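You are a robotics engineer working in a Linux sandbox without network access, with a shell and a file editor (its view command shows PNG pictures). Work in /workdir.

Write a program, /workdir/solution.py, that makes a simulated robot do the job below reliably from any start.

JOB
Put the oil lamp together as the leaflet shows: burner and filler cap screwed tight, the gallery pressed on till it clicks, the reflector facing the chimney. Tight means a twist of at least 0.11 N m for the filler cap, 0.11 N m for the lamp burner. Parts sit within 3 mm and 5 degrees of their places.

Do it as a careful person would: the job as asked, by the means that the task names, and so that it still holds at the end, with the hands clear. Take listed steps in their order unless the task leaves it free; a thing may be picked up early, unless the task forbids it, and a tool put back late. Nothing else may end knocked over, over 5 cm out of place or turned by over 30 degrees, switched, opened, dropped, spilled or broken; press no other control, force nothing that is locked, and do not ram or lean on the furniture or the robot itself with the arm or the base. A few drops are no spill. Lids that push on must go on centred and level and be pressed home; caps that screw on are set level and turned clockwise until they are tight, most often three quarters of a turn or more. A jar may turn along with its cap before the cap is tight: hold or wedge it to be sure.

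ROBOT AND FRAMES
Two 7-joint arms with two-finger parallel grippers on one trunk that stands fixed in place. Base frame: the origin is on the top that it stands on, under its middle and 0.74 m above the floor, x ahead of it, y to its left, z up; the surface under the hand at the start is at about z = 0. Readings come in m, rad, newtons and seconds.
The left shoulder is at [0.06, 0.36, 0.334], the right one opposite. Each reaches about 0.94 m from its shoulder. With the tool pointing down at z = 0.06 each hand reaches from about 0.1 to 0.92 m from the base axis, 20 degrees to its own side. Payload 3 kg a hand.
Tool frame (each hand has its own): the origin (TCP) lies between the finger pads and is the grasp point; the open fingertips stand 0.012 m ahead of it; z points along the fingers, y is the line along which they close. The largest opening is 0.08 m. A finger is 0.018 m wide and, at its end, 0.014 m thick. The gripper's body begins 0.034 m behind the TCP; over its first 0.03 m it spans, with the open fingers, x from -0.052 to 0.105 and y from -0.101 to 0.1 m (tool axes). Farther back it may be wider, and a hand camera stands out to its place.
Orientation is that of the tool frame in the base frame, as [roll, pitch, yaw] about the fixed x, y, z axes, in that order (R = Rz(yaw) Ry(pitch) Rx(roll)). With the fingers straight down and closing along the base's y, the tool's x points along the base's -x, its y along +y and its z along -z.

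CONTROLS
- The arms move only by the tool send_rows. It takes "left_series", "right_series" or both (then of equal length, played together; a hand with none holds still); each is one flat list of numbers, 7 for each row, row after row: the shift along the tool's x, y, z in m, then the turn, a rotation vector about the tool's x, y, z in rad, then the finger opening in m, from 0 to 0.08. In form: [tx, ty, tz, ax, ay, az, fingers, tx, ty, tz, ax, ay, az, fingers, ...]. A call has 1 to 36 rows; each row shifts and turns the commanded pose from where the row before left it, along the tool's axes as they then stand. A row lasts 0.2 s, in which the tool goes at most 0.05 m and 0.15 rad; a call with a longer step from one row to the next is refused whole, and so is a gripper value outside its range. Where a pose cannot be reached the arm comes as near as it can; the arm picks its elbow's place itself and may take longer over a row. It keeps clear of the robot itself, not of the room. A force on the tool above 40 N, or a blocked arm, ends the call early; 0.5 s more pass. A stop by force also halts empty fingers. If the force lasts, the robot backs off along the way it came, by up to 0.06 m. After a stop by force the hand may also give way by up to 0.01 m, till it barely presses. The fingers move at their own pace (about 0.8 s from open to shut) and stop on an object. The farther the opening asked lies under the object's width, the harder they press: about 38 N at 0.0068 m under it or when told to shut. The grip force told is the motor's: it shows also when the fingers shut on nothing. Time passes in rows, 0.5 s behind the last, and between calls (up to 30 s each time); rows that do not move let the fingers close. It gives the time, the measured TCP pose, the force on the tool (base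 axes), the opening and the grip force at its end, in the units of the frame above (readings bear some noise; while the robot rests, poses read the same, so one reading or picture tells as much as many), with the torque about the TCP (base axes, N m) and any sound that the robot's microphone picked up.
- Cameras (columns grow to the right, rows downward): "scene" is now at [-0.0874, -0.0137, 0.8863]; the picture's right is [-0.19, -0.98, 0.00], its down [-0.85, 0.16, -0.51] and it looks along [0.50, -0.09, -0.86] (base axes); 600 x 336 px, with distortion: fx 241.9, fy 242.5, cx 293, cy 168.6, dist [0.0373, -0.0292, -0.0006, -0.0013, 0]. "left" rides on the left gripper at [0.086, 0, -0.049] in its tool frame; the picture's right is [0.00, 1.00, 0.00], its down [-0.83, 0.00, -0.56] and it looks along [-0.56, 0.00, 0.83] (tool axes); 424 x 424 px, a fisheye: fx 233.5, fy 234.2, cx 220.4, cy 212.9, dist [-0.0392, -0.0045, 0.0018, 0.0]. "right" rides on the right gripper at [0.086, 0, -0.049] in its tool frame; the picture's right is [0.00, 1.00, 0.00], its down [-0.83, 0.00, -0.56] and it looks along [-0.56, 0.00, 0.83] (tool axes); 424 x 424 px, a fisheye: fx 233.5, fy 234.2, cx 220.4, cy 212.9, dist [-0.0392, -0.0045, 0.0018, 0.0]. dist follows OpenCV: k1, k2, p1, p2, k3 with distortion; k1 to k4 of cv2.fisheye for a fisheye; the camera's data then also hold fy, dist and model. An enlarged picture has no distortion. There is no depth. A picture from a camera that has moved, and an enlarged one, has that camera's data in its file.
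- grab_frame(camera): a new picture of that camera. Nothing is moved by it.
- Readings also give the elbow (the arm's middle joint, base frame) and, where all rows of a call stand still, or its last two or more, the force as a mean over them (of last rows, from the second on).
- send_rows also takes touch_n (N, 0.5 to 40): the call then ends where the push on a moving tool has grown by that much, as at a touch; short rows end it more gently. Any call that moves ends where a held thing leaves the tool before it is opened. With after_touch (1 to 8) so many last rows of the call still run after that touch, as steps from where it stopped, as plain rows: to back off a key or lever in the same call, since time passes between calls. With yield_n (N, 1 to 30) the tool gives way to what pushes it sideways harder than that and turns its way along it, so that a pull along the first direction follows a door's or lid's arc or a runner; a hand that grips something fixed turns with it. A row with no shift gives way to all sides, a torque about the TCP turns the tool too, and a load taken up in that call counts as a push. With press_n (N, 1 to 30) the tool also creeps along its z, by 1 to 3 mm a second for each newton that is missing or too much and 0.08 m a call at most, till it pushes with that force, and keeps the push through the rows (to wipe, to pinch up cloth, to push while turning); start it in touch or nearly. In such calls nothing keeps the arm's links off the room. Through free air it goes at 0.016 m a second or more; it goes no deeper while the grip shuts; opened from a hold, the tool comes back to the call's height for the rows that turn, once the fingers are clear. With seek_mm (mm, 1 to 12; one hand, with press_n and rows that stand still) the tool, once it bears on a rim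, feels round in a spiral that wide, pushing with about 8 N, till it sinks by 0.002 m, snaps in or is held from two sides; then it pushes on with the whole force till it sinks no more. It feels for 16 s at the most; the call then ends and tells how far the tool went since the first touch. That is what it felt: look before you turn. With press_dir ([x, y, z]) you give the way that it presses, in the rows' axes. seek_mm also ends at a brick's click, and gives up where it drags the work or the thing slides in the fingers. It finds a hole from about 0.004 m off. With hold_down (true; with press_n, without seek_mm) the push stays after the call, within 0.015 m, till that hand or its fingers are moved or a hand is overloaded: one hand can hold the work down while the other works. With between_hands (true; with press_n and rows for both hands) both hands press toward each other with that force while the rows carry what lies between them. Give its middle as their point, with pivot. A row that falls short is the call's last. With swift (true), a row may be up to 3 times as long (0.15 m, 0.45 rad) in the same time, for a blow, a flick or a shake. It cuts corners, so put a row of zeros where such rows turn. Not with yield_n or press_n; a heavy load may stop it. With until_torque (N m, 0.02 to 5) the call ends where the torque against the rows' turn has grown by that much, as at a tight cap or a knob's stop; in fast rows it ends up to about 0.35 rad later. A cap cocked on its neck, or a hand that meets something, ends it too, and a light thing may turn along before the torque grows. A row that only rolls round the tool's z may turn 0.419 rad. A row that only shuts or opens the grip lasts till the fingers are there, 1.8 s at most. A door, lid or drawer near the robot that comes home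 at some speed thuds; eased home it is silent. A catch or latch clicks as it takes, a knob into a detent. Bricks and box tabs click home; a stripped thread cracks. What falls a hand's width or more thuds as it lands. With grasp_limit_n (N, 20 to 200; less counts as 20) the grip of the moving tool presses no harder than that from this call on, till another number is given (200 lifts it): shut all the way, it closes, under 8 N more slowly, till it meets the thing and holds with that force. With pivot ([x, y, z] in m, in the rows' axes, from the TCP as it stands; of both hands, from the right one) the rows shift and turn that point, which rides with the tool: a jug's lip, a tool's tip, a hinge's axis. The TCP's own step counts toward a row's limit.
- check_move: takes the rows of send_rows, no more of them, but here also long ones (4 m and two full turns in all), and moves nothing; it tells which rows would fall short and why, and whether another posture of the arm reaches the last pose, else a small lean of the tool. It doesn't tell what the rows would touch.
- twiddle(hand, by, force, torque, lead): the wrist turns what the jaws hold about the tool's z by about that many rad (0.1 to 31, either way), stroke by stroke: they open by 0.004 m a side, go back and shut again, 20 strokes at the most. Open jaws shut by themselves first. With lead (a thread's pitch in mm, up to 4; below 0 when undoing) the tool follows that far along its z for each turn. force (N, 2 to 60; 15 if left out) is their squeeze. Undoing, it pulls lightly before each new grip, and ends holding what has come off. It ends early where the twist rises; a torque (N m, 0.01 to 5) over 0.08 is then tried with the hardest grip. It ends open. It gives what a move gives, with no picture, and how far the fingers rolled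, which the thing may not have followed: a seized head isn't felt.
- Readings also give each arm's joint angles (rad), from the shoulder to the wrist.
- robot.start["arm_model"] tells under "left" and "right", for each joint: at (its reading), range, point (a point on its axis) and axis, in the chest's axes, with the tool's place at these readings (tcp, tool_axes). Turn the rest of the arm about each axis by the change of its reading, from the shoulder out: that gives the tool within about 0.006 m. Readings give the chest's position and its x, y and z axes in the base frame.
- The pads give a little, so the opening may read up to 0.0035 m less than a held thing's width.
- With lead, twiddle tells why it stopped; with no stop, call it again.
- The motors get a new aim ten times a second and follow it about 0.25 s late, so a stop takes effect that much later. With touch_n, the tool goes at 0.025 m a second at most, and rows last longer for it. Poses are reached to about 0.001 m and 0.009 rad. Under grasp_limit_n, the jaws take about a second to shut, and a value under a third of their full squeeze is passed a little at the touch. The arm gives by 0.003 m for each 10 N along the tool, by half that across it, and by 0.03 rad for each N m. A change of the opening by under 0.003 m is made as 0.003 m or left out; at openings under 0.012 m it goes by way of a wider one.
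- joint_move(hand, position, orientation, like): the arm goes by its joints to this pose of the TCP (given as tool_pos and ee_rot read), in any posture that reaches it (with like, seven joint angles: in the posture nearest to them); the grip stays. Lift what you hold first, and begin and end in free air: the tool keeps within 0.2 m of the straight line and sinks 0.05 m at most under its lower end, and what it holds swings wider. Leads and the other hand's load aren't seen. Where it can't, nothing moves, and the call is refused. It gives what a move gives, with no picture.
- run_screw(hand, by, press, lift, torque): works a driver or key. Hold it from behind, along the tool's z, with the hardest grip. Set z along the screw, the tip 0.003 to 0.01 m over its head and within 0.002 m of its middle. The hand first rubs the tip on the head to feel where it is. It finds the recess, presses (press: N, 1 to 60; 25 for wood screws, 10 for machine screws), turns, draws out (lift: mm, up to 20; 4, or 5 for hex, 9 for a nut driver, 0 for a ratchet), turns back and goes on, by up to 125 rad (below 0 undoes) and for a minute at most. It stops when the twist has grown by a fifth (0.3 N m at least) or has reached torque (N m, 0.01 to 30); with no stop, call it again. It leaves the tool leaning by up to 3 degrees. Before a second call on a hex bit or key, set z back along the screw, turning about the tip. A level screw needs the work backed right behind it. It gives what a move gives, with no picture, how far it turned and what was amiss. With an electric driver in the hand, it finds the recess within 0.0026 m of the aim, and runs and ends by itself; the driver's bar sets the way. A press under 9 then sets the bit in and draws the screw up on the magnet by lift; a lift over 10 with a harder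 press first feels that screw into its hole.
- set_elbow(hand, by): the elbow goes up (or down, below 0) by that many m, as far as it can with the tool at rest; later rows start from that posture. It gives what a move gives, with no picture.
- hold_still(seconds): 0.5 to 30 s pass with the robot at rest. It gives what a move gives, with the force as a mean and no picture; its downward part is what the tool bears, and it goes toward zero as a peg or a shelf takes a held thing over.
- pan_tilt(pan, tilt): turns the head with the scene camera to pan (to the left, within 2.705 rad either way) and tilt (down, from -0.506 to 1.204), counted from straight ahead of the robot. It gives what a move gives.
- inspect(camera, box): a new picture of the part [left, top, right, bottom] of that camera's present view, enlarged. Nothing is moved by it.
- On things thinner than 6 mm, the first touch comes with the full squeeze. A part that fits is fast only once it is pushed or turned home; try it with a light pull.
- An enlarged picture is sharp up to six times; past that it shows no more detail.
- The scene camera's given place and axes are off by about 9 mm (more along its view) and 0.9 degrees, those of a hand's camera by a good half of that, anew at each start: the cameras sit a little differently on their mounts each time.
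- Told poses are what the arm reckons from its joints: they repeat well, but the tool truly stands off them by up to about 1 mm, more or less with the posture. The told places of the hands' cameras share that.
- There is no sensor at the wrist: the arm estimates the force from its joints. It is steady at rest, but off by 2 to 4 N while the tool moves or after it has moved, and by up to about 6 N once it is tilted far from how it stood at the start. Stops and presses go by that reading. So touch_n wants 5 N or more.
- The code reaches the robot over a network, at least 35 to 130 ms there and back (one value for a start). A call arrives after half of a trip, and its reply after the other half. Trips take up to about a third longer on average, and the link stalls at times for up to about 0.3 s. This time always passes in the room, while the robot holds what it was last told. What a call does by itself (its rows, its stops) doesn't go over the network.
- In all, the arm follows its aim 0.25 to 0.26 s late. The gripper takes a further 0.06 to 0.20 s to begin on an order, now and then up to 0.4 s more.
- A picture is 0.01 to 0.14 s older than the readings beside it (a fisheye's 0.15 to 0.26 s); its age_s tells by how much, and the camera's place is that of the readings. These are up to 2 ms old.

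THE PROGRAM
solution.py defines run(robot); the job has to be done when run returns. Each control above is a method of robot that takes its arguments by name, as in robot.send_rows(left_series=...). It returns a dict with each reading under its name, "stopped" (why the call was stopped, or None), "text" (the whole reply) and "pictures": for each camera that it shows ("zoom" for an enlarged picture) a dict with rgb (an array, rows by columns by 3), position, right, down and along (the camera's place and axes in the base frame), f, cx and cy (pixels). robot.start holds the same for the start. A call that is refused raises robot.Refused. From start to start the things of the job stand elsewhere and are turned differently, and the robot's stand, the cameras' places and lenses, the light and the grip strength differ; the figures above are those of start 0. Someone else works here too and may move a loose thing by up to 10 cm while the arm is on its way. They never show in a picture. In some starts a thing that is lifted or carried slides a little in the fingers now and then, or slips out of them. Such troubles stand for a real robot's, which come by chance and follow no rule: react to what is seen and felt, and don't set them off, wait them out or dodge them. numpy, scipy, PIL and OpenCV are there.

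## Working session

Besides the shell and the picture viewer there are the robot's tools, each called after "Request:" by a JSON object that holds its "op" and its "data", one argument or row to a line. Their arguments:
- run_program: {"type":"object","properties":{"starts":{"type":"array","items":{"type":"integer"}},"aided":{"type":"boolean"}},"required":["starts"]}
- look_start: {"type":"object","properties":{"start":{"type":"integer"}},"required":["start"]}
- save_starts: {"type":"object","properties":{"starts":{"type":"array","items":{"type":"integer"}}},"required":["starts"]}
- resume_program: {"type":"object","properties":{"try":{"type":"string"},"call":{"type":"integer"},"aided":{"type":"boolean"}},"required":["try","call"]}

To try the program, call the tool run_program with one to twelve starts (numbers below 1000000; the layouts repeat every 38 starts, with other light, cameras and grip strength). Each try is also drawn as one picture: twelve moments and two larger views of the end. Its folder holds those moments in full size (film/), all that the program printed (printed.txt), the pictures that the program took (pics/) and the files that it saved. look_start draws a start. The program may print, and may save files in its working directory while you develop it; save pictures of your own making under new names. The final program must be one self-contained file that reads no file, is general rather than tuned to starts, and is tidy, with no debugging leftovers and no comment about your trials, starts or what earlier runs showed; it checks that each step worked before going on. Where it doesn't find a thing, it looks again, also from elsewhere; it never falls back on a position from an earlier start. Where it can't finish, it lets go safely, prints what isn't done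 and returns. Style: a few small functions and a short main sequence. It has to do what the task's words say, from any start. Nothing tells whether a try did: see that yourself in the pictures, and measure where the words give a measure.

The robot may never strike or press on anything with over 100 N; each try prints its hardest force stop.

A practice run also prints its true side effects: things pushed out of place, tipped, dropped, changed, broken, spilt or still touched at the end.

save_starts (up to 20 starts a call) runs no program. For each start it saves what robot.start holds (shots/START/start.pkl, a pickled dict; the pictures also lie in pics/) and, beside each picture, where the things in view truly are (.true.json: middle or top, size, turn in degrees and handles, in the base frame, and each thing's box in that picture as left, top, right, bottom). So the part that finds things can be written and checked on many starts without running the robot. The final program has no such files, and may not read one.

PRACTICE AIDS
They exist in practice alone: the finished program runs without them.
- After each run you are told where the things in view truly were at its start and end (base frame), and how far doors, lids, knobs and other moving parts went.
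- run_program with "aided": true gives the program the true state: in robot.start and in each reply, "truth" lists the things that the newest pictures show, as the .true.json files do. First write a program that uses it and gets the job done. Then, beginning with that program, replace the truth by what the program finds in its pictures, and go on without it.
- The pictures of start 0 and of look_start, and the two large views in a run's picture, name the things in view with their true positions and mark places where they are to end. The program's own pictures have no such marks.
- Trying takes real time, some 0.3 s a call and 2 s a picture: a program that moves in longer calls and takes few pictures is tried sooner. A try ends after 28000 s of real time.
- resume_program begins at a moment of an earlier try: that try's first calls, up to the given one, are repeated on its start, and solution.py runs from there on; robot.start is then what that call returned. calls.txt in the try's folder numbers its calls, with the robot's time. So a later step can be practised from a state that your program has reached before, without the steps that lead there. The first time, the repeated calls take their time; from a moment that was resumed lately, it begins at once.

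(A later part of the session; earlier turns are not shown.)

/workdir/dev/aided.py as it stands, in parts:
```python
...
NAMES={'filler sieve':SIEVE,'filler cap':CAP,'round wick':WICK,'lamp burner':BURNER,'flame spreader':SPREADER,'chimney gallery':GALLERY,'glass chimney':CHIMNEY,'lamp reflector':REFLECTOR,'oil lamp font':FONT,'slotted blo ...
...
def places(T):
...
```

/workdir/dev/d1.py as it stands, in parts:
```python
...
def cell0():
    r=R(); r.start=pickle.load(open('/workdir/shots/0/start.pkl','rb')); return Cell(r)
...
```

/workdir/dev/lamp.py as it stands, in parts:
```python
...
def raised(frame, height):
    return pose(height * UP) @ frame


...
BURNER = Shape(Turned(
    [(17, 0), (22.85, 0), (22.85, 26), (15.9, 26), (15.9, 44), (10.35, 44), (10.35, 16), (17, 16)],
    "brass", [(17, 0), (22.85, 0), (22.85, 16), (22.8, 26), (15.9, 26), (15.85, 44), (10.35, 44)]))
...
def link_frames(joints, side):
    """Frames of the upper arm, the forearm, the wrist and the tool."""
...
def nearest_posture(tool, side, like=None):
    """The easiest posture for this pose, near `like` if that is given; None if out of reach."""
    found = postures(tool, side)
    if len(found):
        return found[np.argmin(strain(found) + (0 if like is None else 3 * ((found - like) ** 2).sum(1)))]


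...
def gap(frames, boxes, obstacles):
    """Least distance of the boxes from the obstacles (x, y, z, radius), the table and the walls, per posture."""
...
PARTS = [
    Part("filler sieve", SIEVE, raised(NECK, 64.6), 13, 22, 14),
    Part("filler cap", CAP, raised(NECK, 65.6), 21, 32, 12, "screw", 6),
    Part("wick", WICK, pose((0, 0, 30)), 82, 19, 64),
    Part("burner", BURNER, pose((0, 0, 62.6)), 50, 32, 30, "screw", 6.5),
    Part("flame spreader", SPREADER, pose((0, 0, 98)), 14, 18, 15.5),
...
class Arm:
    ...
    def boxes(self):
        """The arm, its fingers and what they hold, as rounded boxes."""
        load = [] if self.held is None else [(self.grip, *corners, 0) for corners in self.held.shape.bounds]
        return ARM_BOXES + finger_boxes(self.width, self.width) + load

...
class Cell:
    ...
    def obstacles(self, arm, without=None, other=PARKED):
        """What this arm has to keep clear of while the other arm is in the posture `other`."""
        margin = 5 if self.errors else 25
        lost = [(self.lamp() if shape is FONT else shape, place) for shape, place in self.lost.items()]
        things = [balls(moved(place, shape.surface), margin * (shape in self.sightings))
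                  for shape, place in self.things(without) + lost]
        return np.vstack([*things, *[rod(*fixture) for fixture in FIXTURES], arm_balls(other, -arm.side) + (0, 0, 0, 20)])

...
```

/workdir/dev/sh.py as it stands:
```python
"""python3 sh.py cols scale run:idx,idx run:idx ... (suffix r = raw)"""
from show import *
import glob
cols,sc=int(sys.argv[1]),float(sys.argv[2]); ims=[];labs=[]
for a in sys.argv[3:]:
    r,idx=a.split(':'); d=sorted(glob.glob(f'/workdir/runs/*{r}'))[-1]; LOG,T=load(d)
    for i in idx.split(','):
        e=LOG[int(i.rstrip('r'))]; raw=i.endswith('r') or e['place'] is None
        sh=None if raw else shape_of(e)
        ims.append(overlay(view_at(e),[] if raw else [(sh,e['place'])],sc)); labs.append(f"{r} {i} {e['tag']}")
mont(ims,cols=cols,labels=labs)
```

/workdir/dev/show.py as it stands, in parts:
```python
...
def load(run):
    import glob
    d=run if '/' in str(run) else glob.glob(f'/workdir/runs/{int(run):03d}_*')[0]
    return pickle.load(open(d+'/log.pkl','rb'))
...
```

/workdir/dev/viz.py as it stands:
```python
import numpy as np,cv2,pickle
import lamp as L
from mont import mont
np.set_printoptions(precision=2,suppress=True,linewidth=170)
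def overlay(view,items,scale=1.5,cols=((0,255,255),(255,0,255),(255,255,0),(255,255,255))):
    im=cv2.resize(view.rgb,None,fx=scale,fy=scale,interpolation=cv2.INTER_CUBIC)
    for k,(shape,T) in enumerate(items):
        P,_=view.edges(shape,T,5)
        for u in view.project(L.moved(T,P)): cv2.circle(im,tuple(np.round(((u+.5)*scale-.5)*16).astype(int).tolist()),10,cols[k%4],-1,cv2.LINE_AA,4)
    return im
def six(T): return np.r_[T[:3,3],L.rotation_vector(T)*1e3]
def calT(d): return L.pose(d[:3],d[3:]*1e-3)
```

Request:
{"op": "run_program", "data": {
  "starts": [194,195,196,197,198,199,200,202,203,204,205,206],
  "aided": true
}}

```text
start 194: the program ran to its end; ended at 781 s after 508 calls; force stops 0; side effects: none; picture: runs/027_start194/film.png
truly, at the start (base frame, m): oil lamp font middle [0.327, -0.04, 0.056], turned -90.0 degrees; filler sieve middle [0.251, 0.078, 0.011], turned 94.0 degrees; round wick middle [0.459, 0.317, 0.045], turned -93.0 degrees; flame spreader middle [0.402, 0.078, 0.014], turned 50.0 degrees; glass chimney middle [0.175, -0.224, 0.075], turned 52.0 degrees; lamp reflector middle [0.378, -0.278, 0.097], turned -61.0 degrees; filler cap middle [0.475, -0.05, 0.013], turned 121.0 degrees; lamp burner middle [0.286, 0.15, 0.022], turned 125.0 degrees; chimney gallery middle [0.176, -0.016, 0.013], turned 174.0 degrees; lamp leaflet middle [0.675, -0.138, 0.133], turned -87.0 degrees; slotted block middle [0.381, -0.277, 0.018], turned -61.0 degrees; lamp parts rack middle [0.456, 0.247, 0.008], turned -93.0 degrees
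truly, at the end (base frame, m): oil lamp font middle [0.327, -0.041, 0.056], turned -90.0 degrees; round wick middle [0.32, -0.05, 0.071], turned -137.0 degrees; flame spreader middle [0.321, -0.05, 0.112], turned 80.0 degrees; glass chimney middle [0.32, -0.051, 0.169], turned 105.0 degrees; lamp reflector middle [0.403, -0.051, 0.111], turned -89.0 degrees; filler cap middle [0.32, -0.108, 0.079], turned -174.0 degrees; lamp burner middle [0.32, -0.05, 0.085], turned 41.0 degrees; chimney gallery middle [0.32, -0.05, 0.102], turned 130.0 degrees
real 2885 cpu 183 calls 508

start 195: the program ran to its end; ended at 865 s after 530 calls; force stops 0; side effects: none; picture: runs/027_start195/film.png
truly, at the start (base frame, m): oil lamp font middle [0.283, -0.012, 0.056], turned -65.0 degrees; filler sieve middle [0.487, 0.097, 0.011], turned -16.0 degrees; round wick middle [0.427, 0.375, 0.045], turned -87.0 degrees; flame spreader middle [0.242, 0.308, 0.014], turned -104.0 degrees; glass chimney middle [0.322, -0.276, 0.075], turned -90.0 degrees; lamp reflector middle [0.471, -0.248, 0.097], turned -94.0 degrees; filler cap middle [0.371, 0.168, 0.013], turned -28.0 degrees; lamp burner middle [0.22, 0.224, 0.022], turned -31.0 degrees; chimney gallery middle [0.086, -0.157, 0.013], turned -136.0 degrees; lamp leaflet middle [0.662, 0.109, 0.133], turned -81.0 degrees; lamp parts rack middle [0.43, 0.305, 0.008], turned -87.0 degrees; slotted block middle [0.475, -0.248, 0.018], turned -94.0 degrees
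truly, at the end (base frame, m): oil lamp font middle [0.283, -0.012, 0.056], turned -65.0 degrees; filler sieve middle [0.306, -0.076, 0.076], turned -98.0 degrees; round wick middle [0.281, -0.024, 0.071], turned -146.0 degrees; flame spreader middle [0.281, -0.025, 0.112], turned -34.0 degrees; glass chimney middle [0.28, -0.024, 0.169], turned 3.0 degrees; lamp reflector middle [0.356, 0.011, 0.111], turned -63.0 degrees; filler cap middle [0.306, -0.076, 0.079], turned -54.0 degrees; lamp burner middle [0.281, -0.024, 0.085], turned -83.0 degrees; chimney gallery middle [0.281, -0.024, 0.102], turned -166.0 degrees
  ! MOVED 396 chimney gallery [0.086, -0.157, 0.013] [0.047, -0.12, 0.013] -136.0 -132.0
gallery: it is not where it was seen
  REFUSED left [ 0.56 -0.25  0.04  1.97  0.44  1.64  0.18] [368.04  37.15 482.48]
real 3010 cpu 201 calls 530

start 196: the program ran to its end; ended at 792 s after 504 calls; force stops 0; side effects: none; picture: runs/027_start196/film.png
truly, at the start (base frame, m): oil lamp font middle [0.289, -0.029, 0.056], turned -90.0 degrees; filler sieve middle [0.481, 0.233, 0.011], turned 126.0 degrees; round wick middle [0.321, 0.327, 0.045], turned -89.0 degrees; flame spreader middle [0.168, 0.217, 0.014], turned -143.0 degrees; glass chimney middle [0.298, -0.459, 0.075], turned 34.0 degrees; lamp reflector middle [0.37, -0.286, 0.097], turned -93.0 degrees; filler cap middle [0.131, -0.094, 0.013], turned 115.0 degrees; lamp burner middle [0.23, 0.195, 0.022], turned 108.0 degrees; chimney gallery middle [0.222, -0.277, 0.013], turned 157.0 degrees; lamp leaflet middle [0.561, -0.158, 0.133], turned -83.0 degrees; slotted block middle [0.373, -0.286, 0.018], turned -93.0 degrees
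truly, at the end (base frame, m): oil lamp font middle [0.289, -0.029, 0.056], turned -90.0 degrees; filler sieve middle [0.281, -0.096, 0.076], turned 70.0 degrees; round wick middle [0.282, -0.04, 0.071], turned 75.0 degrees; flame spreader middle [0.282, -0.039, 0.112], turned -46.0 degrees; glass chimney middle [0.282, -0.038, 0.169], turned 123.0 degrees; lamp reflector middle [0.362, -0.039, 0.11], turned -90.0 degrees; filler cap middle [0.282, -0.097, 0.079], turned 35.0 degrees; lamp burner middle [0.282, -0.039, 0.085], turned 54.0 degrees; chimney gallery middle [0.282, -0.039, 0.102], turned 88.0 degrees
real 2903 cpu 198 calls 504

start 197: the program ran to its end; ended at 745 s after 479 calls; force stops 0; side effects: none; picture: runs/027_start197/film.png
truly, at the start (base frame, m): oil lamp font middle [0.348, -0.102, 0.056], turned -144.0 degrees; filler sieve middle [0.179, 0.011, 0.011], turned -109.0 degrees; round wick middle [0.374, 0.22, 0.045], turned -90.0 degrees; flame spreader middle [0.238, 0.239, 0.014], turned 103.0 degrees; glass chimney middle [0.245, -0.428, 0.075], turned 94.0 degrees; lamp reflector middle [0.359, -0.389, 0.097], turned -58.0 degrees; filler cap middle [0.464, 0.161, 0.013], turned 142.0 degrees; lamp burner middle [0.252, 0.313, 0.022], turned 111.0 degrees; chimney gallery middle [0.159, -0.15, 0.013], turned -111.0 degrees; slotted block middle [0.362, -0.387, 0.018], turned -58.0 degrees; lamp leaflet middle [0.635, -0.134, 0.133], turned -92.0 degrees; lamp parts rack middle [0.374, 0.15, 0.008], turned -90.0 degrees
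truly, at the end (base frame, m): oil lamp font middle [0.347, -0.102, 0.056], turned -146.0 degrees; round wick middle [0.335, -0.102, 0.071], turned -109.0 degrees; flame spreader middle [0.335, -0.102, 0.112], turned 68.0 degrees; glass chimney middle [0.336, -0.101, 0.169], turned -164.0 degrees; lamp reflector middle [0.382, -0.17, 0.111], turned -148.0 degrees; filler cap middle [0.287, -0.134, 0.079], turned 101.0 degrees; lamp burner middle [0.335, -0.101, 0.085], turned -147.0 degrees; chimney gallery middle [0.335, -0.101, 0.102], turned 168.0 degrees
chimney: there is no clear route
  REFUSED left [ 1.19 -0.16 -0.19  2.57 -0.29  0.13 -2.85] [ 335.77 -100.02  301.99]
  REFUSED left [ 1.13  0.35 -0.    1.62  0.09  0.57 -0.81] [ 382.8  -330.16  412.52]
  REFUSED left [0.61 0.27 0.26 1.59 0.49 0.91 0.34] [ 489.08 -212.38  446.16]
real 2738 cpu 180 calls 479

start 198: the program ran to its end; ended at 2222 s after 1628 calls; force stops 0; side effects: oil burner on the floor; picture: runs/027_start198/film.png
truly, at the start (base frame, m): oil lamp font middle [0.287, 0.102, 0.056], turned 14.0 degrees; filler sieve middle [0.414, 0.263, 0.011], turned 88.0 degrees; round wick middle [0.35, 0.39, 0.045], turned -94.0 degrees; flame spreader middle [0.425, 0.143, 0.014], turned -78.0 degrees; glass chimney middle [0.042, -0.138, 0.075], turned 99.0 degrees; lamp reflector middle [0.374, -0.22, 0.097], turned -66.0 degrees; filler cap middle [0.292, 0.496, 0.013], turned 123.0 degrees; lamp burner middle [0.261, 0.332, 0.022], turned 43.0 degrees; chimney gallery middle [0.257, -0.103, 0.013], turned -61.0 degrees; lamp leaflet middle [0.663, 0.052, 0.133], turned -81.0 degrees; lamp parts rack middle [0.345, 0.32, 0.008], turned -94.0 degrees; slotted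 block middle [0.377, -0.218, 0.018], turned -66.0 degrees
truly, at the end (base frame, m): oil lamp font middle [0.287, 0.102, 0.056], turned 14.0 degrees; filler sieve middle [0.354, 0.111, 0.076], turned -41.0 degrees; round wick middle [0.298, 0.097, 0.071], turned 88.0 degrees; flame spreader middle [0.425, 0.143, 0.014], turned -78.0 degrees; glass chimney middle [0.042, -0.138, 0.075], turned 99.0 degrees; lamp reflector middle [0.374, -0.22, 0.097], turned -66.0 degrees; filler cap middle [0.354, 0.112, 0.079], turned 75.0 degrees; lamp burner middle [-0.774, -0.876, -0.718], turned 72.0 degrees; chimney gallery middle [0.257, -0.103, 0.013], turned -61.0 degrees
  ! MOVED 57 filler sieve [0.414, 0.263, 0.011] [0.412, 0.346, 0.011] 88.0 95.0
filler sieve: it is not where it was seen
  ! LOST 283 462.8 0.0 [262.09 331.59 103.82]
burner: it has slipped from the fingers
burner: it is nowhere to be seen
burner: it is nowhere to be seen
burner: it is nowhere to be seen
burner: it is nowhere to be seen
burner: it is nowhere to be seen
burner: it is nowhere to be seen
burner: it is nowhere to be seen
burner: it is nowhere to be seen
burner: it is nowhere to be seen
Not done: burner, flame spreader, gallery, chimney, reflector
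real 5561 cpu 242 calls 1628

start 199: the program ran to its end; ended at 636 s after 377 calls; force stops 0; side effects: none; picture: runs/027_start199/film.png
truly, at the start (base frame, m): oil lamp font middle [0.351, -0.09, 0.056], turned -86.0 degrees; filler sieve middle [0.23, 0.059, 0.011], turned 159.0 degrees; round wick middle [0.462, 0.228, 0.045], turned -107.0 degrees; flame spreader middle [0.141, 0.058, 0.014], turned 64.0 degrees; glass chimney middle [0.239, -0.325, 0.075], turned 118.0 degrees; lamp reflector middle [0.434, -0.37, 0.097], turned -108.0 degrees; filler cap middle [0.498, -0.176, 0.013], turned 29.0 degrees; lamp burner middle [0.282, 0.166, 0.022], turned 150.0 degrees; chimney gallery middle [0.18, -0.097, 0.013], turned -99.0 degrees; lamp leaflet middle [0.652, -0.04, 0.133], turned -85.0 degrees; lamp parts rack middle [0.441, 0.161, 0.008], turned -107.0 degrees; slotted block middle [0.437, -0.371, 0.018], turned -108.0 degrees
truly, at the end (base frame, m): oil lamp font middle [0.351, -0.09, 0.056], turned -86.0 degrees; round wick middle [0.345, -0.101, 0.071], turned -136.0 degrees; flame spreader middle [0.089, -0.008, 0.009], turned 175.0 degrees; glass chimney middle [0.239, -0.325, 0.075], turned 118.0 degrees; lamp reflector middle [0.434, -0.37, 0.097], turned -108.0 degrees; filler cap middle [0.348, -0.158, 0.079], turned -95.0 degrees; lamp burner middle [0.345, -0.1, 0.085], turned 94.0 degrees; chimney gallery middle [0.18, -0.097, 0.013], turned -99.0 degrees
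flame spreader: the fingers missed it
flame spreader: it is not where it was seen
flame spreader: there is no clear way to grip it
flame spreader: there is no clear way to grip it
flame spreader: there is no clear way to grip it
flame spreader: there is no clear way to grip it
flame spreader: there is no clear way to grip it
flame spreader: there is no clear way to grip it
flame spreader: there is no clear way to grip it
flame spreader: there is no clear way to grip it
Not done: flame spreader, gallery, chimney, reflector
real 2112 cpu 206 calls 377

start 200: the program ran to its end; ended at 953 s after 644 calls; force stops 0; side effects: none; picture: runs/027_start200/film.png
truly, at the start (base frame, m): oil lamp font middle [0.36, -0.055, 0.056], turned 175.0 degrees; filler sieve middle [0.063, 0.198, 0.011], turned 54.0 degrees; round wick middle [0.347, 0.258, 0.045], turned -99.0 degrees; flame spreader middle [0.2, -0.015, 0.014], turned 173.0 degrees; glass chimney middle [0.204, -0.097, 0.075], turned -89.0 degrees; lamp reflector middle [0.38, -0.249, 0.097], turned -85.0 degrees; filler cap middle [0.094, 0.063, 0.013], turned 120.0 degrees; lamp burner middle [0.396, 0.36, 0.022], turned -158.0 degrees; chimney gallery middle [0.203, -0.208, 0.013], turned 119.0 degrees; lamp leaflet middle [0.618, -0.086, 0.133], turned -93.0 degrees; slotted block middle [0.383, -0.248, 0.018], turned -85.0 degrees; lamp parts rack middle [0.337, 0.188, 0.008], turned -99.0 degrees
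truly, at the end (base frame, m): oil lamp font middle [0.36, -0.055, 0.056], turned 175.0 degrees; round wick middle [0.351, -0.047, 0.071], turned -125.0 degrees; flame spreader middle [0.351, -0.047, 0.112], turned 92.0 degrees; glass chimney middle [0.35, -0.047, 0.169], turned -71.0 degrees; lamp reflector middle [0.344, -0.13, 0.111], turned 173.0 degrees; filler cap middle [0.293, -0.042, 0.079], turned -163.0 degrees; lamp burner middle [0.351, -0.047, 0.085], turned -102.0 degrees; chimney gallery middle [0.351, -0.047, 0.102], turned -170.0 degrees
  ! LOST 101 153.7 7.4 [93.89 63.7  86.25]
filler cap: it has slipped from the fingers
  ! MOVED 108 filler cap [0.094, 0.063, 0.013] [0.098, 0.061, 0.013] 120.0 115.0
burner: it has slipped from the fingers
  ! MOVED 345 lamp burner [0.396, 0.36, 0.022] [0.399, 0.399, 0.023] -158.0 174.0
real 3355 cpu 227 calls 644

start 202: the program ran to its end; ended at 816 s after 547 calls; force stops 0; side effects: none; picture: runs/027_start202/film.png
truly, at the start (base frame, m): oil lamp font middle [0.34, -0.078, 0.056], turned -170.0 degrees; filler sieve middle [0.176, 0.265, 0.011], turned 17.0 degrees; round wick middle [0.281, 0.329, 0.045], turned -92.0 degrees; flame spreader middle [0.219, 0.079, 0.014], turned -166.0 degrees; glass chimney middle [0.348, -0.391, 0.075], turned -29.0 degrees; lamp reflector middle [0.337, -0.274, 0.097], turned -79.0 degrees; filler cap middle [0.383, 0.085, 0.013], turned 174.0 degrees; lamp burner middle [0.109, 0.16, 0.022], turned -22.0 degrees; chimney gallery middle [0.137, 0.032, 0.013], turned 98.0 degrees; lamp leaflet middle [0.635, -0.069, 0.133], turned -108.0 degrees; slotted block middle [0.34, -0.273, 0.018], turned -79.0 degrees
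truly, at the end (base frame, m): oil lamp font middle [0.339, -0.078, 0.056], turned -170.0 degrees; round wick middle [0.328, -0.073, 0.071], turned -35.0 degrees; flame spreader middle [0.328, -0.073, 0.112], turned 163.0 degrees; glass chimney middle [0.329, -0.073, 0.169], turned -13.0 degrees; lamp reflector middle [0.341, -0.154, 0.111], turned -170.0 degrees; filler cap middle [0.271, -0.082, 0.079], turned 142.0 degrees; lamp burner middle [0.328, -0.073, 0.085], turned 40.0 degrees; chimney gallery middle [0.328, -0.073, 0.102], turned -73.0 degrees
  ! LOST 461 707.0 0.0 [ 327.61 -248.36  229.08]
reflector: it has slipped from the fingers
real 2906 cpu 198 calls 547

start 203: the program ran to its end; ended at 731 s after 476 calls; force stops 0; side effects: none; picture: runs/027_start203/film.png
truly, at the start (base frame, m): oil lamp font middle [0.298, 0.01, 0.056], turned 82.0 degrees; filler sieve middle [0.461, 0.296, 0.011], turned -144.0 degrees; round wick middle [0.28, 0.295, 0.045], turned -87.0 degrees; flame spreader middle [0.543, 0.251, 0.014], turned 100.0 degrees; glass chimney middle [0.224, -0.273, 0.075], turned 35.0 degrees; lamp reflector middle [0.403, -0.257, 0.097], turned -74.0 degrees; filler cap middle [0.367, 0.179, 0.013], turned 149.0 degrees; lamp burner middle [0.268, 0.465, 0.022], turned 48.0 degrees; chimney gallery middle [0.272, -0.15, 0.013], turned 57.0 degrees; lamp leaflet middle [0.587, -0.105, 0.133], turned -91.0 degrees; lamp parts rack middle [0.284, 0.225, 0.008], turned -87.0 degrees; slotted block middle [0.406, -0.256, 0.018], turned -74.0 degrees
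truly, at the end (base frame, m): oil lamp font middle [0.299, 0.01, 0.056], turned 81.0 degrees; filler sieve middle [0.317, 0.075, 0.076], turned -160.0 degrees; round wick middle [0.308, 0.018, 0.071], turned 54.0 degrees; flame spreader middle [0.308, 0.019, 0.112], turned 53.0 degrees; glass chimney middle [0.307, 0.018, 0.169], turned 12.0 degrees; lamp reflector middle [0.225, 0.032, 0.111], turned 81.0 degrees; filler cap middle [0.317, 0.075, 0.079], turned 42.0 degrees; lamp burner middle [0.308, 0.018, 0.085], turned -35.0 degrees; chimney gallery middle [0.308, 0.018, 0.102], turned -144.0 degrees
real 2662 cpu 171 calls 476

start 204: the program ran to its end; ended at 750 s after 503 calls; force stops 0; side effects: none; picture: runs/027_start204/film.png
truly, at the start (base frame, m): oil lamp font middle [0.309, -0.077, 0.056], turned -88.0 degrees; filler sieve middle [0.538, 0.312, 0.011], turned -52.0 degrees; round wick middle [0.345, 0.332, 0.045], turned -87.0 degrees; flame spreader middle [0.492, -0.009, 0.014], turned -127.0 degrees; glass chimney middle [0.224, -0.284, 0.075], turned -99.0 degrees; lamp reflector middle [0.396, -0.274, 0.097], turned -70.0 degrees; filler cap middle [0.113, -0.118, 0.013], turned -12.0 degrees; lamp burner middle [0.241, 0.166, 0.022], turned -5.0 degrees; chimney gallery middle [0.463, -0.073, 0.013], turned 101.0 degrees; lamp leaflet middle [0.636, -0.01, 0.133], turned -86.0 degrees; slotted block middle [0.399, -0.273, 0.018], turned -70.0 degrees
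truly, at the end (base frame, m): oil lamp font middle [0.308, -0.077, 0.056], turned -88.0 degrees; filler sieve middle [0.304, -0.144, 0.076], turned -118.0 degrees; round wick middle [0.302, -0.087, 0.071], turned 91.0 degrees; flame spreader middle [0.301, -0.086, 0.112], turned 130.0 degrees; glass chimney middle [0.302, -0.086, 0.169], turned -34.0 degrees; lamp reflector middle [0.384, -0.084, 0.11], turned -86.0 degrees; filler cap middle [0.304, -0.145, 0.079], turned -75.0 degrees; lamp burner middle [0.302, -0.087, 0.085], turned -62.0 degrees; chimney gallery middle [0.302, -0.087, 0.102], turned 148.0 degrees
real 2691 cpu 182 calls 503

start 205: the program ran to its end; ended at 821 s after 502 calls; force stops 0; side effects: none; picture: runs/027_start205/film.png
truly, at the start (base frame, m): oil lamp font middle [0.182, 0.072, 0.056], turned -24.0 degrees; filler sieve middle [0.445, 0.289, 0.011], turned 155.0 degrees; round wick middle [0.403, 0.539, 0.045], turned -96.0 degrees; flame spreader middle [0.19, 0.411, 0.014], turned -108.0 degrees; glass chimney middle [0.173, -0.175, 0.075], turned -39.0 degrees; lamp reflector middle [0.335, -0.129, 0.097], turned -61.0 degrees; filler cap middle [0.343, 0.268, 0.013], turned 115.0 degrees; lamp burner middle [0.229, 0.326, 0.022], turned -178.0 degrees; chimney gallery middle [0.441, -0.007, 0.013], turned 89.0 degrees; lamp leaflet middle [0.652, 0.21, 0.133], turned -94.0 degrees; lamp parts rack middle [0.396, 0.469, 0.008], turned -96.0 degrees; slotted block middle [0.338, -0.128, 0.018], turned -61.0 degrees
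truly, at the end (base frame, m): oil lamp font middle [0.183, 0.072, 0.056], turned -24.0 degrees; filler sieve middle [0.242, 0.037, 0.076], turned -139.0 degrees; round wick middle [0.189, 0.061, 0.071], turned 164.0 degrees; flame spreader middle [0.189, 0.061, 0.112], turned -42.0 degrees; glass chimney middle [0.189, 0.06, 0.169], turned -18.0 degrees; lamp reflector middle [0.224, 0.136, 0.111], turned -22.0 degrees; filler cap middle [0.242, 0.037, 0.079], turned 138.0 degrees; lamp burner middle [0.189, 0.061, 0.085], turned -81.0 degrees; chimney gallery middle [0.189, 0.061, 0.102], turned 117.0 degrees
real 3040 cpu 205 calls 502

start 206: the program ran to its end; ended at 768 s after 502 calls; force stops 0; side effects: none; picture: runs/027_start206/film.png
truly, at the start (base frame, m): oil lamp font middle [0.273, 0.084, 0.056], turned 72.0 degrees; filler sieve middle [0.506, 0.461, 0.011], turned -153.0 degrees; round wick middle [0.331, 0.426, 0.045], turned -91.0 degrees; flame spreader middle [0.397, 0.414, 0.014], turned 49.0 degrees; glass chimney middle [0.233, -0.223, 0.075], turned 155.0 degrees; lamp reflector middle [0.499, -0.142, 0.097], turned -62.0 degrees; filler cap middle [0.031, 0.169, 0.013], turned 38.0 degrees; lamp burner middle [0.479, 0.269, 0.022], turned -79.0 degrees; chimney gallery middle [0.403, -0.226, 0.013], turned 84.0 degrees; lamp leaflet middle [0.648, 0.183, 0.133], turned -96.0 degrees; slotted block middle [0.502, -0.14, 0.018], turned -62.0 degrees; lamp parts rack middle [0.329, 0.356, 0.008], turned -91.0 degrees
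truly, at the end (base frame, m): oil lamp font middle [0.274, 0.084, 0.056], turned 71.0 degrees; filler sieve middle [0.302, 0.145, 0.076], turned 142.0 degrees; round wick middle [0.284, 0.091, 0.071], turned -155.0 degrees; flame spreader middle [0.284, 0.091, 0.112], turned -23.0 degrees; glass chimney middle [0.284, 0.091, 0.169], turned -172.0 degrees; lamp reflector middle [0.204, 0.117, 0.111], turned 67.0 degrees; filler cap middle [0.302, 0.146, 0.079], turned 140.0 degrees; lamp burner middle [0.283, 0.091, 0.085], turned -38.0 degrees; chimney gallery middle [0.283, 0.091, 0.102], turned 118.0 degrees
  ! MOVED 379 chimney gallery [0.403, -0.226, 0.013] [0.331, -0.155, 0.013] 84.0 86.0
gallery: it is not where it was seen
real 2759 cpu 193 calls 502
```

```bash
cd /workdir; grep -n -B12 -A14 'LOST' runs/027_start198/out.txt | cut -c1-200; sed -n 276,290p runs/027_start198/calls.txt | cut -c1-260; echo; grep -n -B8 -A22 'flame spreader .* cost' runs/027_start199/out.txt | cut -c1-200 | head -70
```

```text
112-  near [-0.22  0.08 -0.15 -1.4 ] [-0.06 -0.02 -0.02 -0.45] 0.77 352
113-  held 0 ([0.2, 0.0, -0.2, 0.2], 0.79) ([0.5, 0.1, -0.3, -0.1], 0.79) ([1.3, 0.1, -0.4, -25.2], 0.8)
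114-  down [-0.54 -0.96  0.26]
115-  @ 267
116-  wide ([0.1, -0.2, -0.8], 0.73) ([0.0, -0.2, -3.1], 0.74) 249
117-  near [-0.31  0.    0.25 -1.25] [-0.06 -0.22  0.2  -0.2 ] 0.76 569
118-  fitted [-0.19 -0.03 -2.09  1.   -2.96 -0.  ] 0.82 T[298.0, 97.0, 71.0, 30.0]
119-  @ 270
120-burner right cost 0.98 tilt 0.3 [ 0.  0. 60.] [ 0.59  0.93  0.77  1.67 -0.74  0.59 -3.32] 443.6
121-  loose [261.84 332.29  -0.28   0.     0.     0.  ] [1.33 1.28] 0.8 T[261.0, 332.0, 22.0, 0.0]
122-  grip 31.6
123-  ! 283 462.8 None stopped in row 3 (right hand): the held thing left the tool; the comma [ 0.59  0.94  0.78  1.66 -0.74  0.6  -3.33] [261.9 332.3 103.3] [-1.4 -1.3 -1.1]
124:  ! LOST 283 462.8 0.0 [262.09 331.59 103.82]
125-burner: it has slipped from the fingers
126-  locate ['lamp burner'] None 462.8
127-    route 113 [0, np.int32(105), np.int32(93), np.int32(1)] 9.2 [-16.  50.]
128-  ! 285 467.2 thud, thud None [ 0.37  0.89  0.76  1.83 -0.6   0.64 -2.88] [346.  226.6  66.2] [-0.4  0.   1.4]
129-  locate ['lamp burner'] [130.   0.   0.] 478.4
130-  locate ['lamp burner'] [330.   0.   0.] 491.1
131-  locate ['lamp burner'] [530.   0.   0.] 494.7
132-  locate ['lamp burner'] [130. 240.   0.] 497.7
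133-  locate ['lamp burner'] [330. 240.   0.] 503.4
134-  locate ['lamp burner'] [530. 240.   0.] 506.7
135-  locate ['lamp burner'] [ 130. -240.    0.] 510.0
136-  locate ['lamp burner'] [ 330. -240.    0.] 520.7
137-  locate ['lamp burner'] [ 530. -240.    0.] 524.0
138-  locate ['lamp burner'] [130. 480.   0.] 527.2
276 452.5 s joint_move
277 455.4 s joint_move
278 456.5 s hold_still
279 456.6 s inspect
280 458.4 s send_rows
281 460.4 s send_rows
282 461.4 s send_rows
283 462.8 s send_rows
284 464.0 s send_rows
285 467.2 s joint_move
286 470.7 s joint_move
287 473.2 s joint_move
288 473.9 s send_rows
289 476.3 s joint_move
290 478.4 s joint_move

143-  near [ 0.2   0.16  0.05 -3.53] [ 0.11  0.09  0.12 -1.32] 0.76 396
144-  fitted [ 0.12 -0.19 -0.09  3.25  2.29 -0.  ] 0.8 T[344.0, -100.0, 85.0, 63.0]
145-  ! 326 500.6 None the twist at the wrist rose to the torque asked for [ 0.34  0.04  0.39  2.77 -0.05  0.33 -2.56] [343.3 -99.8 103.8] [ 1.2  3.  -0.2]
146-  twiddle 326 500.6 the twist at the wrist rose to the torque asked for
147-  wide ([-0.3, -0.3, 1.7], 0.75) ([-0.3, -0.3, 2.1], 0.75) 291
148-  near [ 0.16  0.15  0.12 -2.23] [ 0.03  0.08  0.19 -0.17] 0.77 401
149-  fitted [ 0.14 -0.19 -0.3   3.13  1.59 -0.  ] 0.8 T[345.0, -100.0, 85.0, 63.0]
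150-  @ 331
151:flame spreader right cost 1.12 tilt 0.0 [ 0.  0. 60.] [ 1.19  0.18  0.16  2.64 -0.09  0.33 -1.44] 506.8
152-  loose [139.79  58.07  -0.13   0.     0.     0.  ] [-3.35  0.37] 0.86 T[141.0, 58.0, 14.0, 0.0]
153-  grip 0.0
154-flame spreader: the fingers missed it
155:flame spreader right cost 2.01 tilt 0.0 [ 0.  0. 60.] [ 1.2   0.18  0.16  2.64 -0.09  0.33 -3.01] 524.5
156-  loose [114.57  29.11  -0.12   0.     0.     0.  ] [-25.23 -28.95] 0.04 T[89.0, -8.0, 9.0, -4.0]
157-  other [0. 0. 1.] 0.08 0.12
158-flame spreader: it is not where it was seen
159-  locate ['flame spreader'] [139.79  58.07  -0.  ] 532.6
160-  found flame spreader [90.26  5.89  9.  ] 0.0 1.2
161-  loose [   89.43     5.11     9.01  1270.52  1168.5  -1270.52] [-0.01 -0.72] 0.82 T[89.0, -8.0, 9.0, -4.0]
162-flame spreader: there is no clear way to grip it
163-  locate ['flame spreader'] [89.43  5.11  0.  ] 548.9
164-  found flame spreader [ 90.96 -13.08   0.  ] 1.0 1.29
165-  loose [ 90.85 -12.11   0.     0.     0.     0.  ] [-0.11  0.96] 0.4 T[89.0, -8.0, 9.0, -4.0]
166-  other [-0.09 -1.    0.  ] 0.62 0.77
167-flame spreader: there is no clear way to grip it
168-  locate ['flame spreader'] [89.68  5.22  0.  ] 553.6
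169-  found flame spreader [ 90.55 -12.11  -0.  ] 1.0 1.27
170-  loose [ 90.89 -12.17   0.     0.     0.     0.  ] [ 0.34 -0.07] 0.41 T[89.0, -8.0, 9.0, -4.0]
171-  other [-0.09 -1.    0.  ] 0.64 0.79
172-flame spreader: there is no clear way to grip it
173-  locate ['flame spreader'] [89.63  5.17  0.  ] 553.6
174-  found flame spreader [ 90.46 -13.8   -0.  ] 1.0 1.28
175-  loose [ 91.05 -12.17  -0.     0.     0.     0.  ] [0.59 1.63] 0.43 T[89.0, -8.0, 9.0, -4.0]
176-  other [-0.09 -1.    0.  ] 0.63 0.78
177-flame spreader: there is no clear way to grip it
```

```bash
cd /workdir && grep -B6 -A12 'slipped' runs/027_start200/out.txt | cut -c1-200; echo =====; grep -B6 -A14 'slipped' runs/027_start202/out.txt | cut -c1-200
```

```text
  @ 88
filler cap right cost 0.93 tilt 0.6 [ 0.  0. 60.] [0.81 0.31 0.51 2.47 0.62 0.75 0.66] 132.2
  loose [92.97 63.67 -0.18  0.    0.    0.  ] [ 1.05 -0.33] 0.83 T[94.0, 63.0, 13.0, 0.0]
  grip 30.8
  ! 101 153.7 None stopped in row 3 (right hand): the held thing left the tool; the comma [0.82 0.3  0.5  2.47 0.62 0.74 0.65] [93.9 63.2 85.8] [-0.6  0.1 -1.1]
  ! LOST 101 153.7 7.4 [93.89 63.7  86.25]
filler cap: it has slipped from the fingers
  locate ['filler cap'] None 153.7
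  ! MOVED 108 filler cap [0.094, 0.063, 0.013] [0.098, 0.061, 0.013] 120.0 115.0
  found filler cap [114.16  67.48  -0.01] 1.0 1.79
filler cap right cost 1.13 tilt 0.6 [ 0.  0. 60.] [0.82 0.3  0.49 2.47 0.61 0.76 0.65] 176.2
  loose [96.89 61.85 -0.02  0.    0.    0.  ] [ 0.36 -0.3 ] 0.84 T[98.0, 61.0, 13.0, 0.0]
  grip 30.4
  held 0 ([0.1, 0.4, 0.6, -1.1], 0.77) ([-0.4, 0.3, 0.8, 0.8], 0.75) ([-0.7, 0.3, 0.7, 19.3], 0.77)
  wide ([0.1, 0.2, -3.9], 0.77) ([0.1, 0.1, -4.6], 0.76) 246
  near [ 0.4   0.03 -0.01  4.35] [ 0.02  0.01 -0.05  2.03] 0.87 255
  held 0 ([-0.1, 0.1, 0.1, -1.8], 0.78) ([-0.1, 0.1, 0.1, -1.9], 0.78) ([-0.1, 0.1, 0.1, -4.2], 0.78)
  @ 146
  over [ 0.09 -0.5  25.38]
--
  fitted [ 0.26  0.2  -0.55 -3.85  4.78 -0.  ] 0.84 T[350.0, -48.0, 71.0, 30.0]
  @ 325
burner right cost 0.14 tilt 0.0 [ 0.  0. 60.] [ 1.13  1.15 -0.    0.84  0.    1.15 -0.57] 465.6
  loose [394.8  360.72  -0.35   0.     0.     0.  ] [-3.64  2.01] 0.8 T[396.0, 360.0, 22.0, 0.0]
  grip 30.8
  ! 338 482.9 None stopped in row 3 (right hand): the held thing left the tool; the comma [ 1.12  1.15  0.04  0.84 -0.04  1.16 -0.56] [394.3 359.8 101.3] [0.7 0.  0. ]
burner: it has slipped from the fingers
  locate ['lamp burner'] None 482.9
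  ! MOVED 345 lamp burner [0.396, 0.36, 0.022] [0.399, 0.399, 0.023] -158.0 174.0
  found lamp burner [418.82 378.11  22.84] 0.0 1.65
burner left cost 0.77 tilt 0.77 [ 0.  0. 60.] [-0.51  0.22  0.07  2.58  0.77  0.98  0.36] 500.5
  loose [  396.     378.24    22.73 -1126.04  1260.23  1126.04] [0.11 0.4 ] 0.76 T[399.0, 399.0, 23.0, -8.0]
  grip 31.6
  held 2 ([0.8, -0.0, 0.2, -1.1], 0.46) ([-2.7, 0.2, 3.2, -1.2], 0.74) ([-2.4, 0.3, 2.3, -24.1], 0.81)
  wide ([-0.3, -0.1, -6.4], 0.81) ([-0.4, -0.2, -7.4], 0.81) 396
  near [-0.08 -0.09  0.26 -2.21] [-0.03  0.01  0.07 -2.25] 0.77 610
  held 0 ([0.1, 0.0, -0.1, -0.0], 0.81) ([0.1, 0.0, -0.1, -0.1], 0.81) ([0.0, 0.0, -0.1, -2.2], 0.82)
  @ 383
  over [ 0.69  0.65 54.12]
=====
reflector right cost 1.04 tilt 0.75 [ 0.  0. 60.] [ 0.78 -0.41 -0.01  2.81 -0.67  1.26 -0.63] 693.4
  block 0.88 T[340.0, -273.0, 18.0, 0.0]
  loose [  341.41  -274.08     3.91    14.53   -14.36 -1373.46] [1.03 0.11] 0.54 T[337.0, -274.0, 97.0, 4.0]
  grip 4.1
  ! 461 707.0 None stopped in row 3 (right hand): the held thing left the tool; the comma [ 0.74 -0.39  0.03  2.8  -0.65  1.26 -0.62] [ 327.5 -247.5  228.4] [-0.2 -0.4 -0.4]
  ! LOST 461 707.0 0.0 [ 327.61 -248.36  229.08]
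reflector: it has slipped from the fingers
  locate ['lamp reflector'] None 707.0
  locate ['lamp reflector'] [130.   0.   0.] 716.7
  locate ['lamp reflector'] [330.   0.   0.] 730.0
  locate ['lamp reflector'] [530.   0.   0.] 733.5
  locate ['lamp reflector'] [130. 240.   0.] 736.5
  locate ['lamp reflector'] [330. 240.   0.] 742.1
  locate ['lamp reflector'] [530. 240.   0.] 745.5
  locate ['lamp reflector'] [ 130. -240.    0.] 748.9
  locate ['lamp reflector'] [ 330. -240.    0.] 759.1
  found lamp reflector [ 340.12 -274.28    4.  ] 1.0 0.72
  block 0.71 T[339.0, -273.0, 18.0, 0.0]
  loose [  339.03  -274.04     3.82     9.61    -2.33 -1382.96] [-0.45 -1.03] 0.69 T[336.0, -274.0, 97.0, 4.0]
reflector right cost 1.02 tilt 0.75 [ 0.  0. 60.] [ 0.81 -0.39 -0.05  2.8  -0.66  1.28 -0.61] 762.5
  block 0.87 T[339.0, -273.0, 18.0, 0.0]
```

```bash
cd /workdir && ls runs/027_start198 runs/027_start198/film; cd dev; python3 show.py /workdir/runs/027_start198 | tr ' ' '\n' | awk -F@ '$2>275 && $2<330' | tr '\n' ' '; echo; python3 show.py /workdir/runs/027_start199 | tr ' ' '\n' | awk -F@ '$2>331 && $2<365' | tr '\n' ' '; echo; sed -n 331,352p ../runs/027_start199/calls.txt | tr '\n' ';'; grep -h ' route ' ../runs/027*/out.txt | cut -c1-120 | sed 's/np.int32//g'
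```

```text
runs/027_start198:
calls.txt
check.pkl
film
film.png
log.pkl
out.txt
pics
printed.txt
solution.py

runs/027_start198/film:
00_0s.png
01_77s.png
02_190s.png
03_310s.png
04_579s.png
05_865s.png
06_1074s.png
07_1269s.png
08_1557s.png
09_1748s.png
10_2036s.png
11_2222s.png
90:loose/burner@279 91:A/lamp@304 92:A/lamp@304 93:A/lamp@304 94:A/lamp@304 95:A/lamp@304 96:A/lamp@304 97:A/lamp@304 98:A/lamp@304 99:A/lamp@304 100:A/lamp@304 101:A/lamp@304 102:A/lamp@304 103:A/lamp@304 104:hand/lamp@309 105:hand/lamp@312 106:hand/lamp@315 107:hand/lamp@318 108:hand/lamp@321 109:hand/lamp@324 110:hand/lamp@329 
113:loose/spreader@340 114:loose/spreader@353 115:hand/lamp@357 116:loose/spreader@358 117:hand/lamp@362 118:loose/spreader@363 119:hand/lamp@364 
331 506.8 s send_rows;332 507.5 s check_move;333 507.6 s check_move;334 507.6 s check_move;335 507.6 s check_move;336 509.3 s joint_move;337 513.8 s joint_move;338 516.4 s joint_move;339 517.4 s hold_still;340 517.5 s inspect;341 519.2 s send_rows;342 521.1 s send_rows;343 522.2 s send_rows;344 523.4 s send_rows;345 524.5 s send_rows;346 525.3 s check_move;347 525.3 s check_move;348 525.3 s check_move;349 525.4 s check_move;350 527.5 s joint_move;351 531.5 s joint_move;352 532.6 s hold_still;    route 252 [0, (47), (6), (1)] 6.2 [23. 32.]
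    route 221 [0, (113), (1)] 7.1 [50. 14.]
    route 64 [0, (47), (29), (1)] 5.1 [50. 21.]
    route 113 [0, (105), (93), (1)] 9.2 [-16.  50.]
    route 69 [0, (5), (84), (1)] 3.8 [23. 32.]
    route 82 [0, (4), (76), (1)] 5.3 [20.  4.]
    route 80 [0, (87), (30), (1)] 4.7 [ 8. 36.]
```

```bash
cd /workdir/dev && cat > g1.py <<'E'
from show import *
import d1
LOG,T=load('/workdir/runs/027_start198'); e=LOG[90]
CH=pickle.load(open('/workdir/runs/027_start198/check.pkl','rb'))[270]
c=d1.cell0(); c.places={aided.NAMES[k]:v for k,v in CH['places'].items()}; c.errors=CH['errors']; c.places.pop(BURNER); c.fitted=PARTS[:3]
for a,(tool,w,q,cor) in zip(c.arms,e['arms']): a.tool,a.width,a.joints=tool,0,q; print(a.name,q,tool[:3,3])
a=c.arms[1]; ob=c.obstacles(a,other=c.arms[0].joints)
for z in (0,30,60,100,150,200,250,300):
    q=nearest_posture(raised(a.tool,z),a.side,a.joints)
    print(z,q,[gap(link_frames(q[None],a.side),[b],ob)[0].round() for b in a.boxes()])
E
python3 g1.py; python3 sh.py 3 1.2 027_start198:90r,91r,108r 027_start199:113,114r,116
```

```text
left [-1.16 -0.25 -0.02  0.95 -0.01  2.6  -0.19] [147.25 582.89 788.58]
right [ 0.6   0.93  0.76  1.68 -0.74  0.58 -3.32] [261.22 329.55 104.95]
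0 [ 0.6   0.92  0.76  1.68 -0.73  0.58 -3.32] [np.float64(50.0), np.float64(50.0), np.float64(50.0), np.float64(46.0), np.float64(32.0), np.float64(19.0), np.float64(50.0), np.float64(50.0), np.float64(50.0), np.float64(50.0), np.float64(50.0)]
30 [ 0.58  0.87  0.79  1.69 -0.68  0.62 -3.34] [np.float64(50.0), np.float64(50.0), np.float64(50.0), np.float64(37.0), np.float64(27.0), np.float64(5.0), np.float64(50.0), np.float64(50.0), np.float64(50.0), np.float64(50.0), np.float64(50.0)]
60 [ 0.53  0.84  0.86  1.7  -0.69  0.67 -3.34] [np.float64(50.0), np.float64(50.0), np.float64(50.0), np.float64(37.0), np.float64(22.0), np.float64(-10.0), np.float64(41.0), np.float64(50.0), np.float64(50.0), np.float64(50.0), np.float64(50.0)]
100 [ 0.5   0.79  0.91  1.69 -0.64  0.73 -3.36] [np.float64(50.0), np.float64(50.0), np.float64(50.0), np.float64(41.0), np.float64(20.0), np.float64(-30.0), np.float64(30.0), np.float64(50.0), np.float64(50.0), np.float64(50.0), np.float64(50.0)]
150 [ 0.46  0.73  0.99  1.67 -0.6   0.82 -3.38] [np.float64(50.0), np.float64(50.0), np.float64(50.0), np.float64(50.0), np.float64(31.0), np.float64(-42.0), np.float64(30.0), np.float64(50.0), np.float64(50.0), np.float64(37.0), np.float64(50.0)]
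200 [ 0.43  0.69  1.05  1.62 -0.56  0.92 -3.4 ] [np.float64(50.0), np.float64(50.0), np.float64(50.0), np.float64(50.0), np.float64(50.0), np.float64(-45.0), np.float64(32.0), np.float64(40.0), np.float64(50.0), np.float64(27.0), np.float64(50.0)]
250 [ 0.42  0.65  1.1   1.55 -0.51  1.01 -3.42] [np.float64(50.0), np.float64(50.0), np.float64(50.0), np.float64(50.0), np.float64(50.0), np.float64(-21.0), np.float64(50.0), np.float64(38.0), np.float64(50.0), np.float64(31.0), np.float64(50.0)]
300 [ 0.43  0.62  1.12  1.45 -0.48  1.12 -3.44] [np.float64(50.0), np.float64(50.0), np.float64(50.0), np.float64(50.0), np.float64(50.0), np.float64(4.0), np.float64(50.0), np.float64(50.0), np.float64(50.0), np.float64(50.0), np.float64(50.0)]
```

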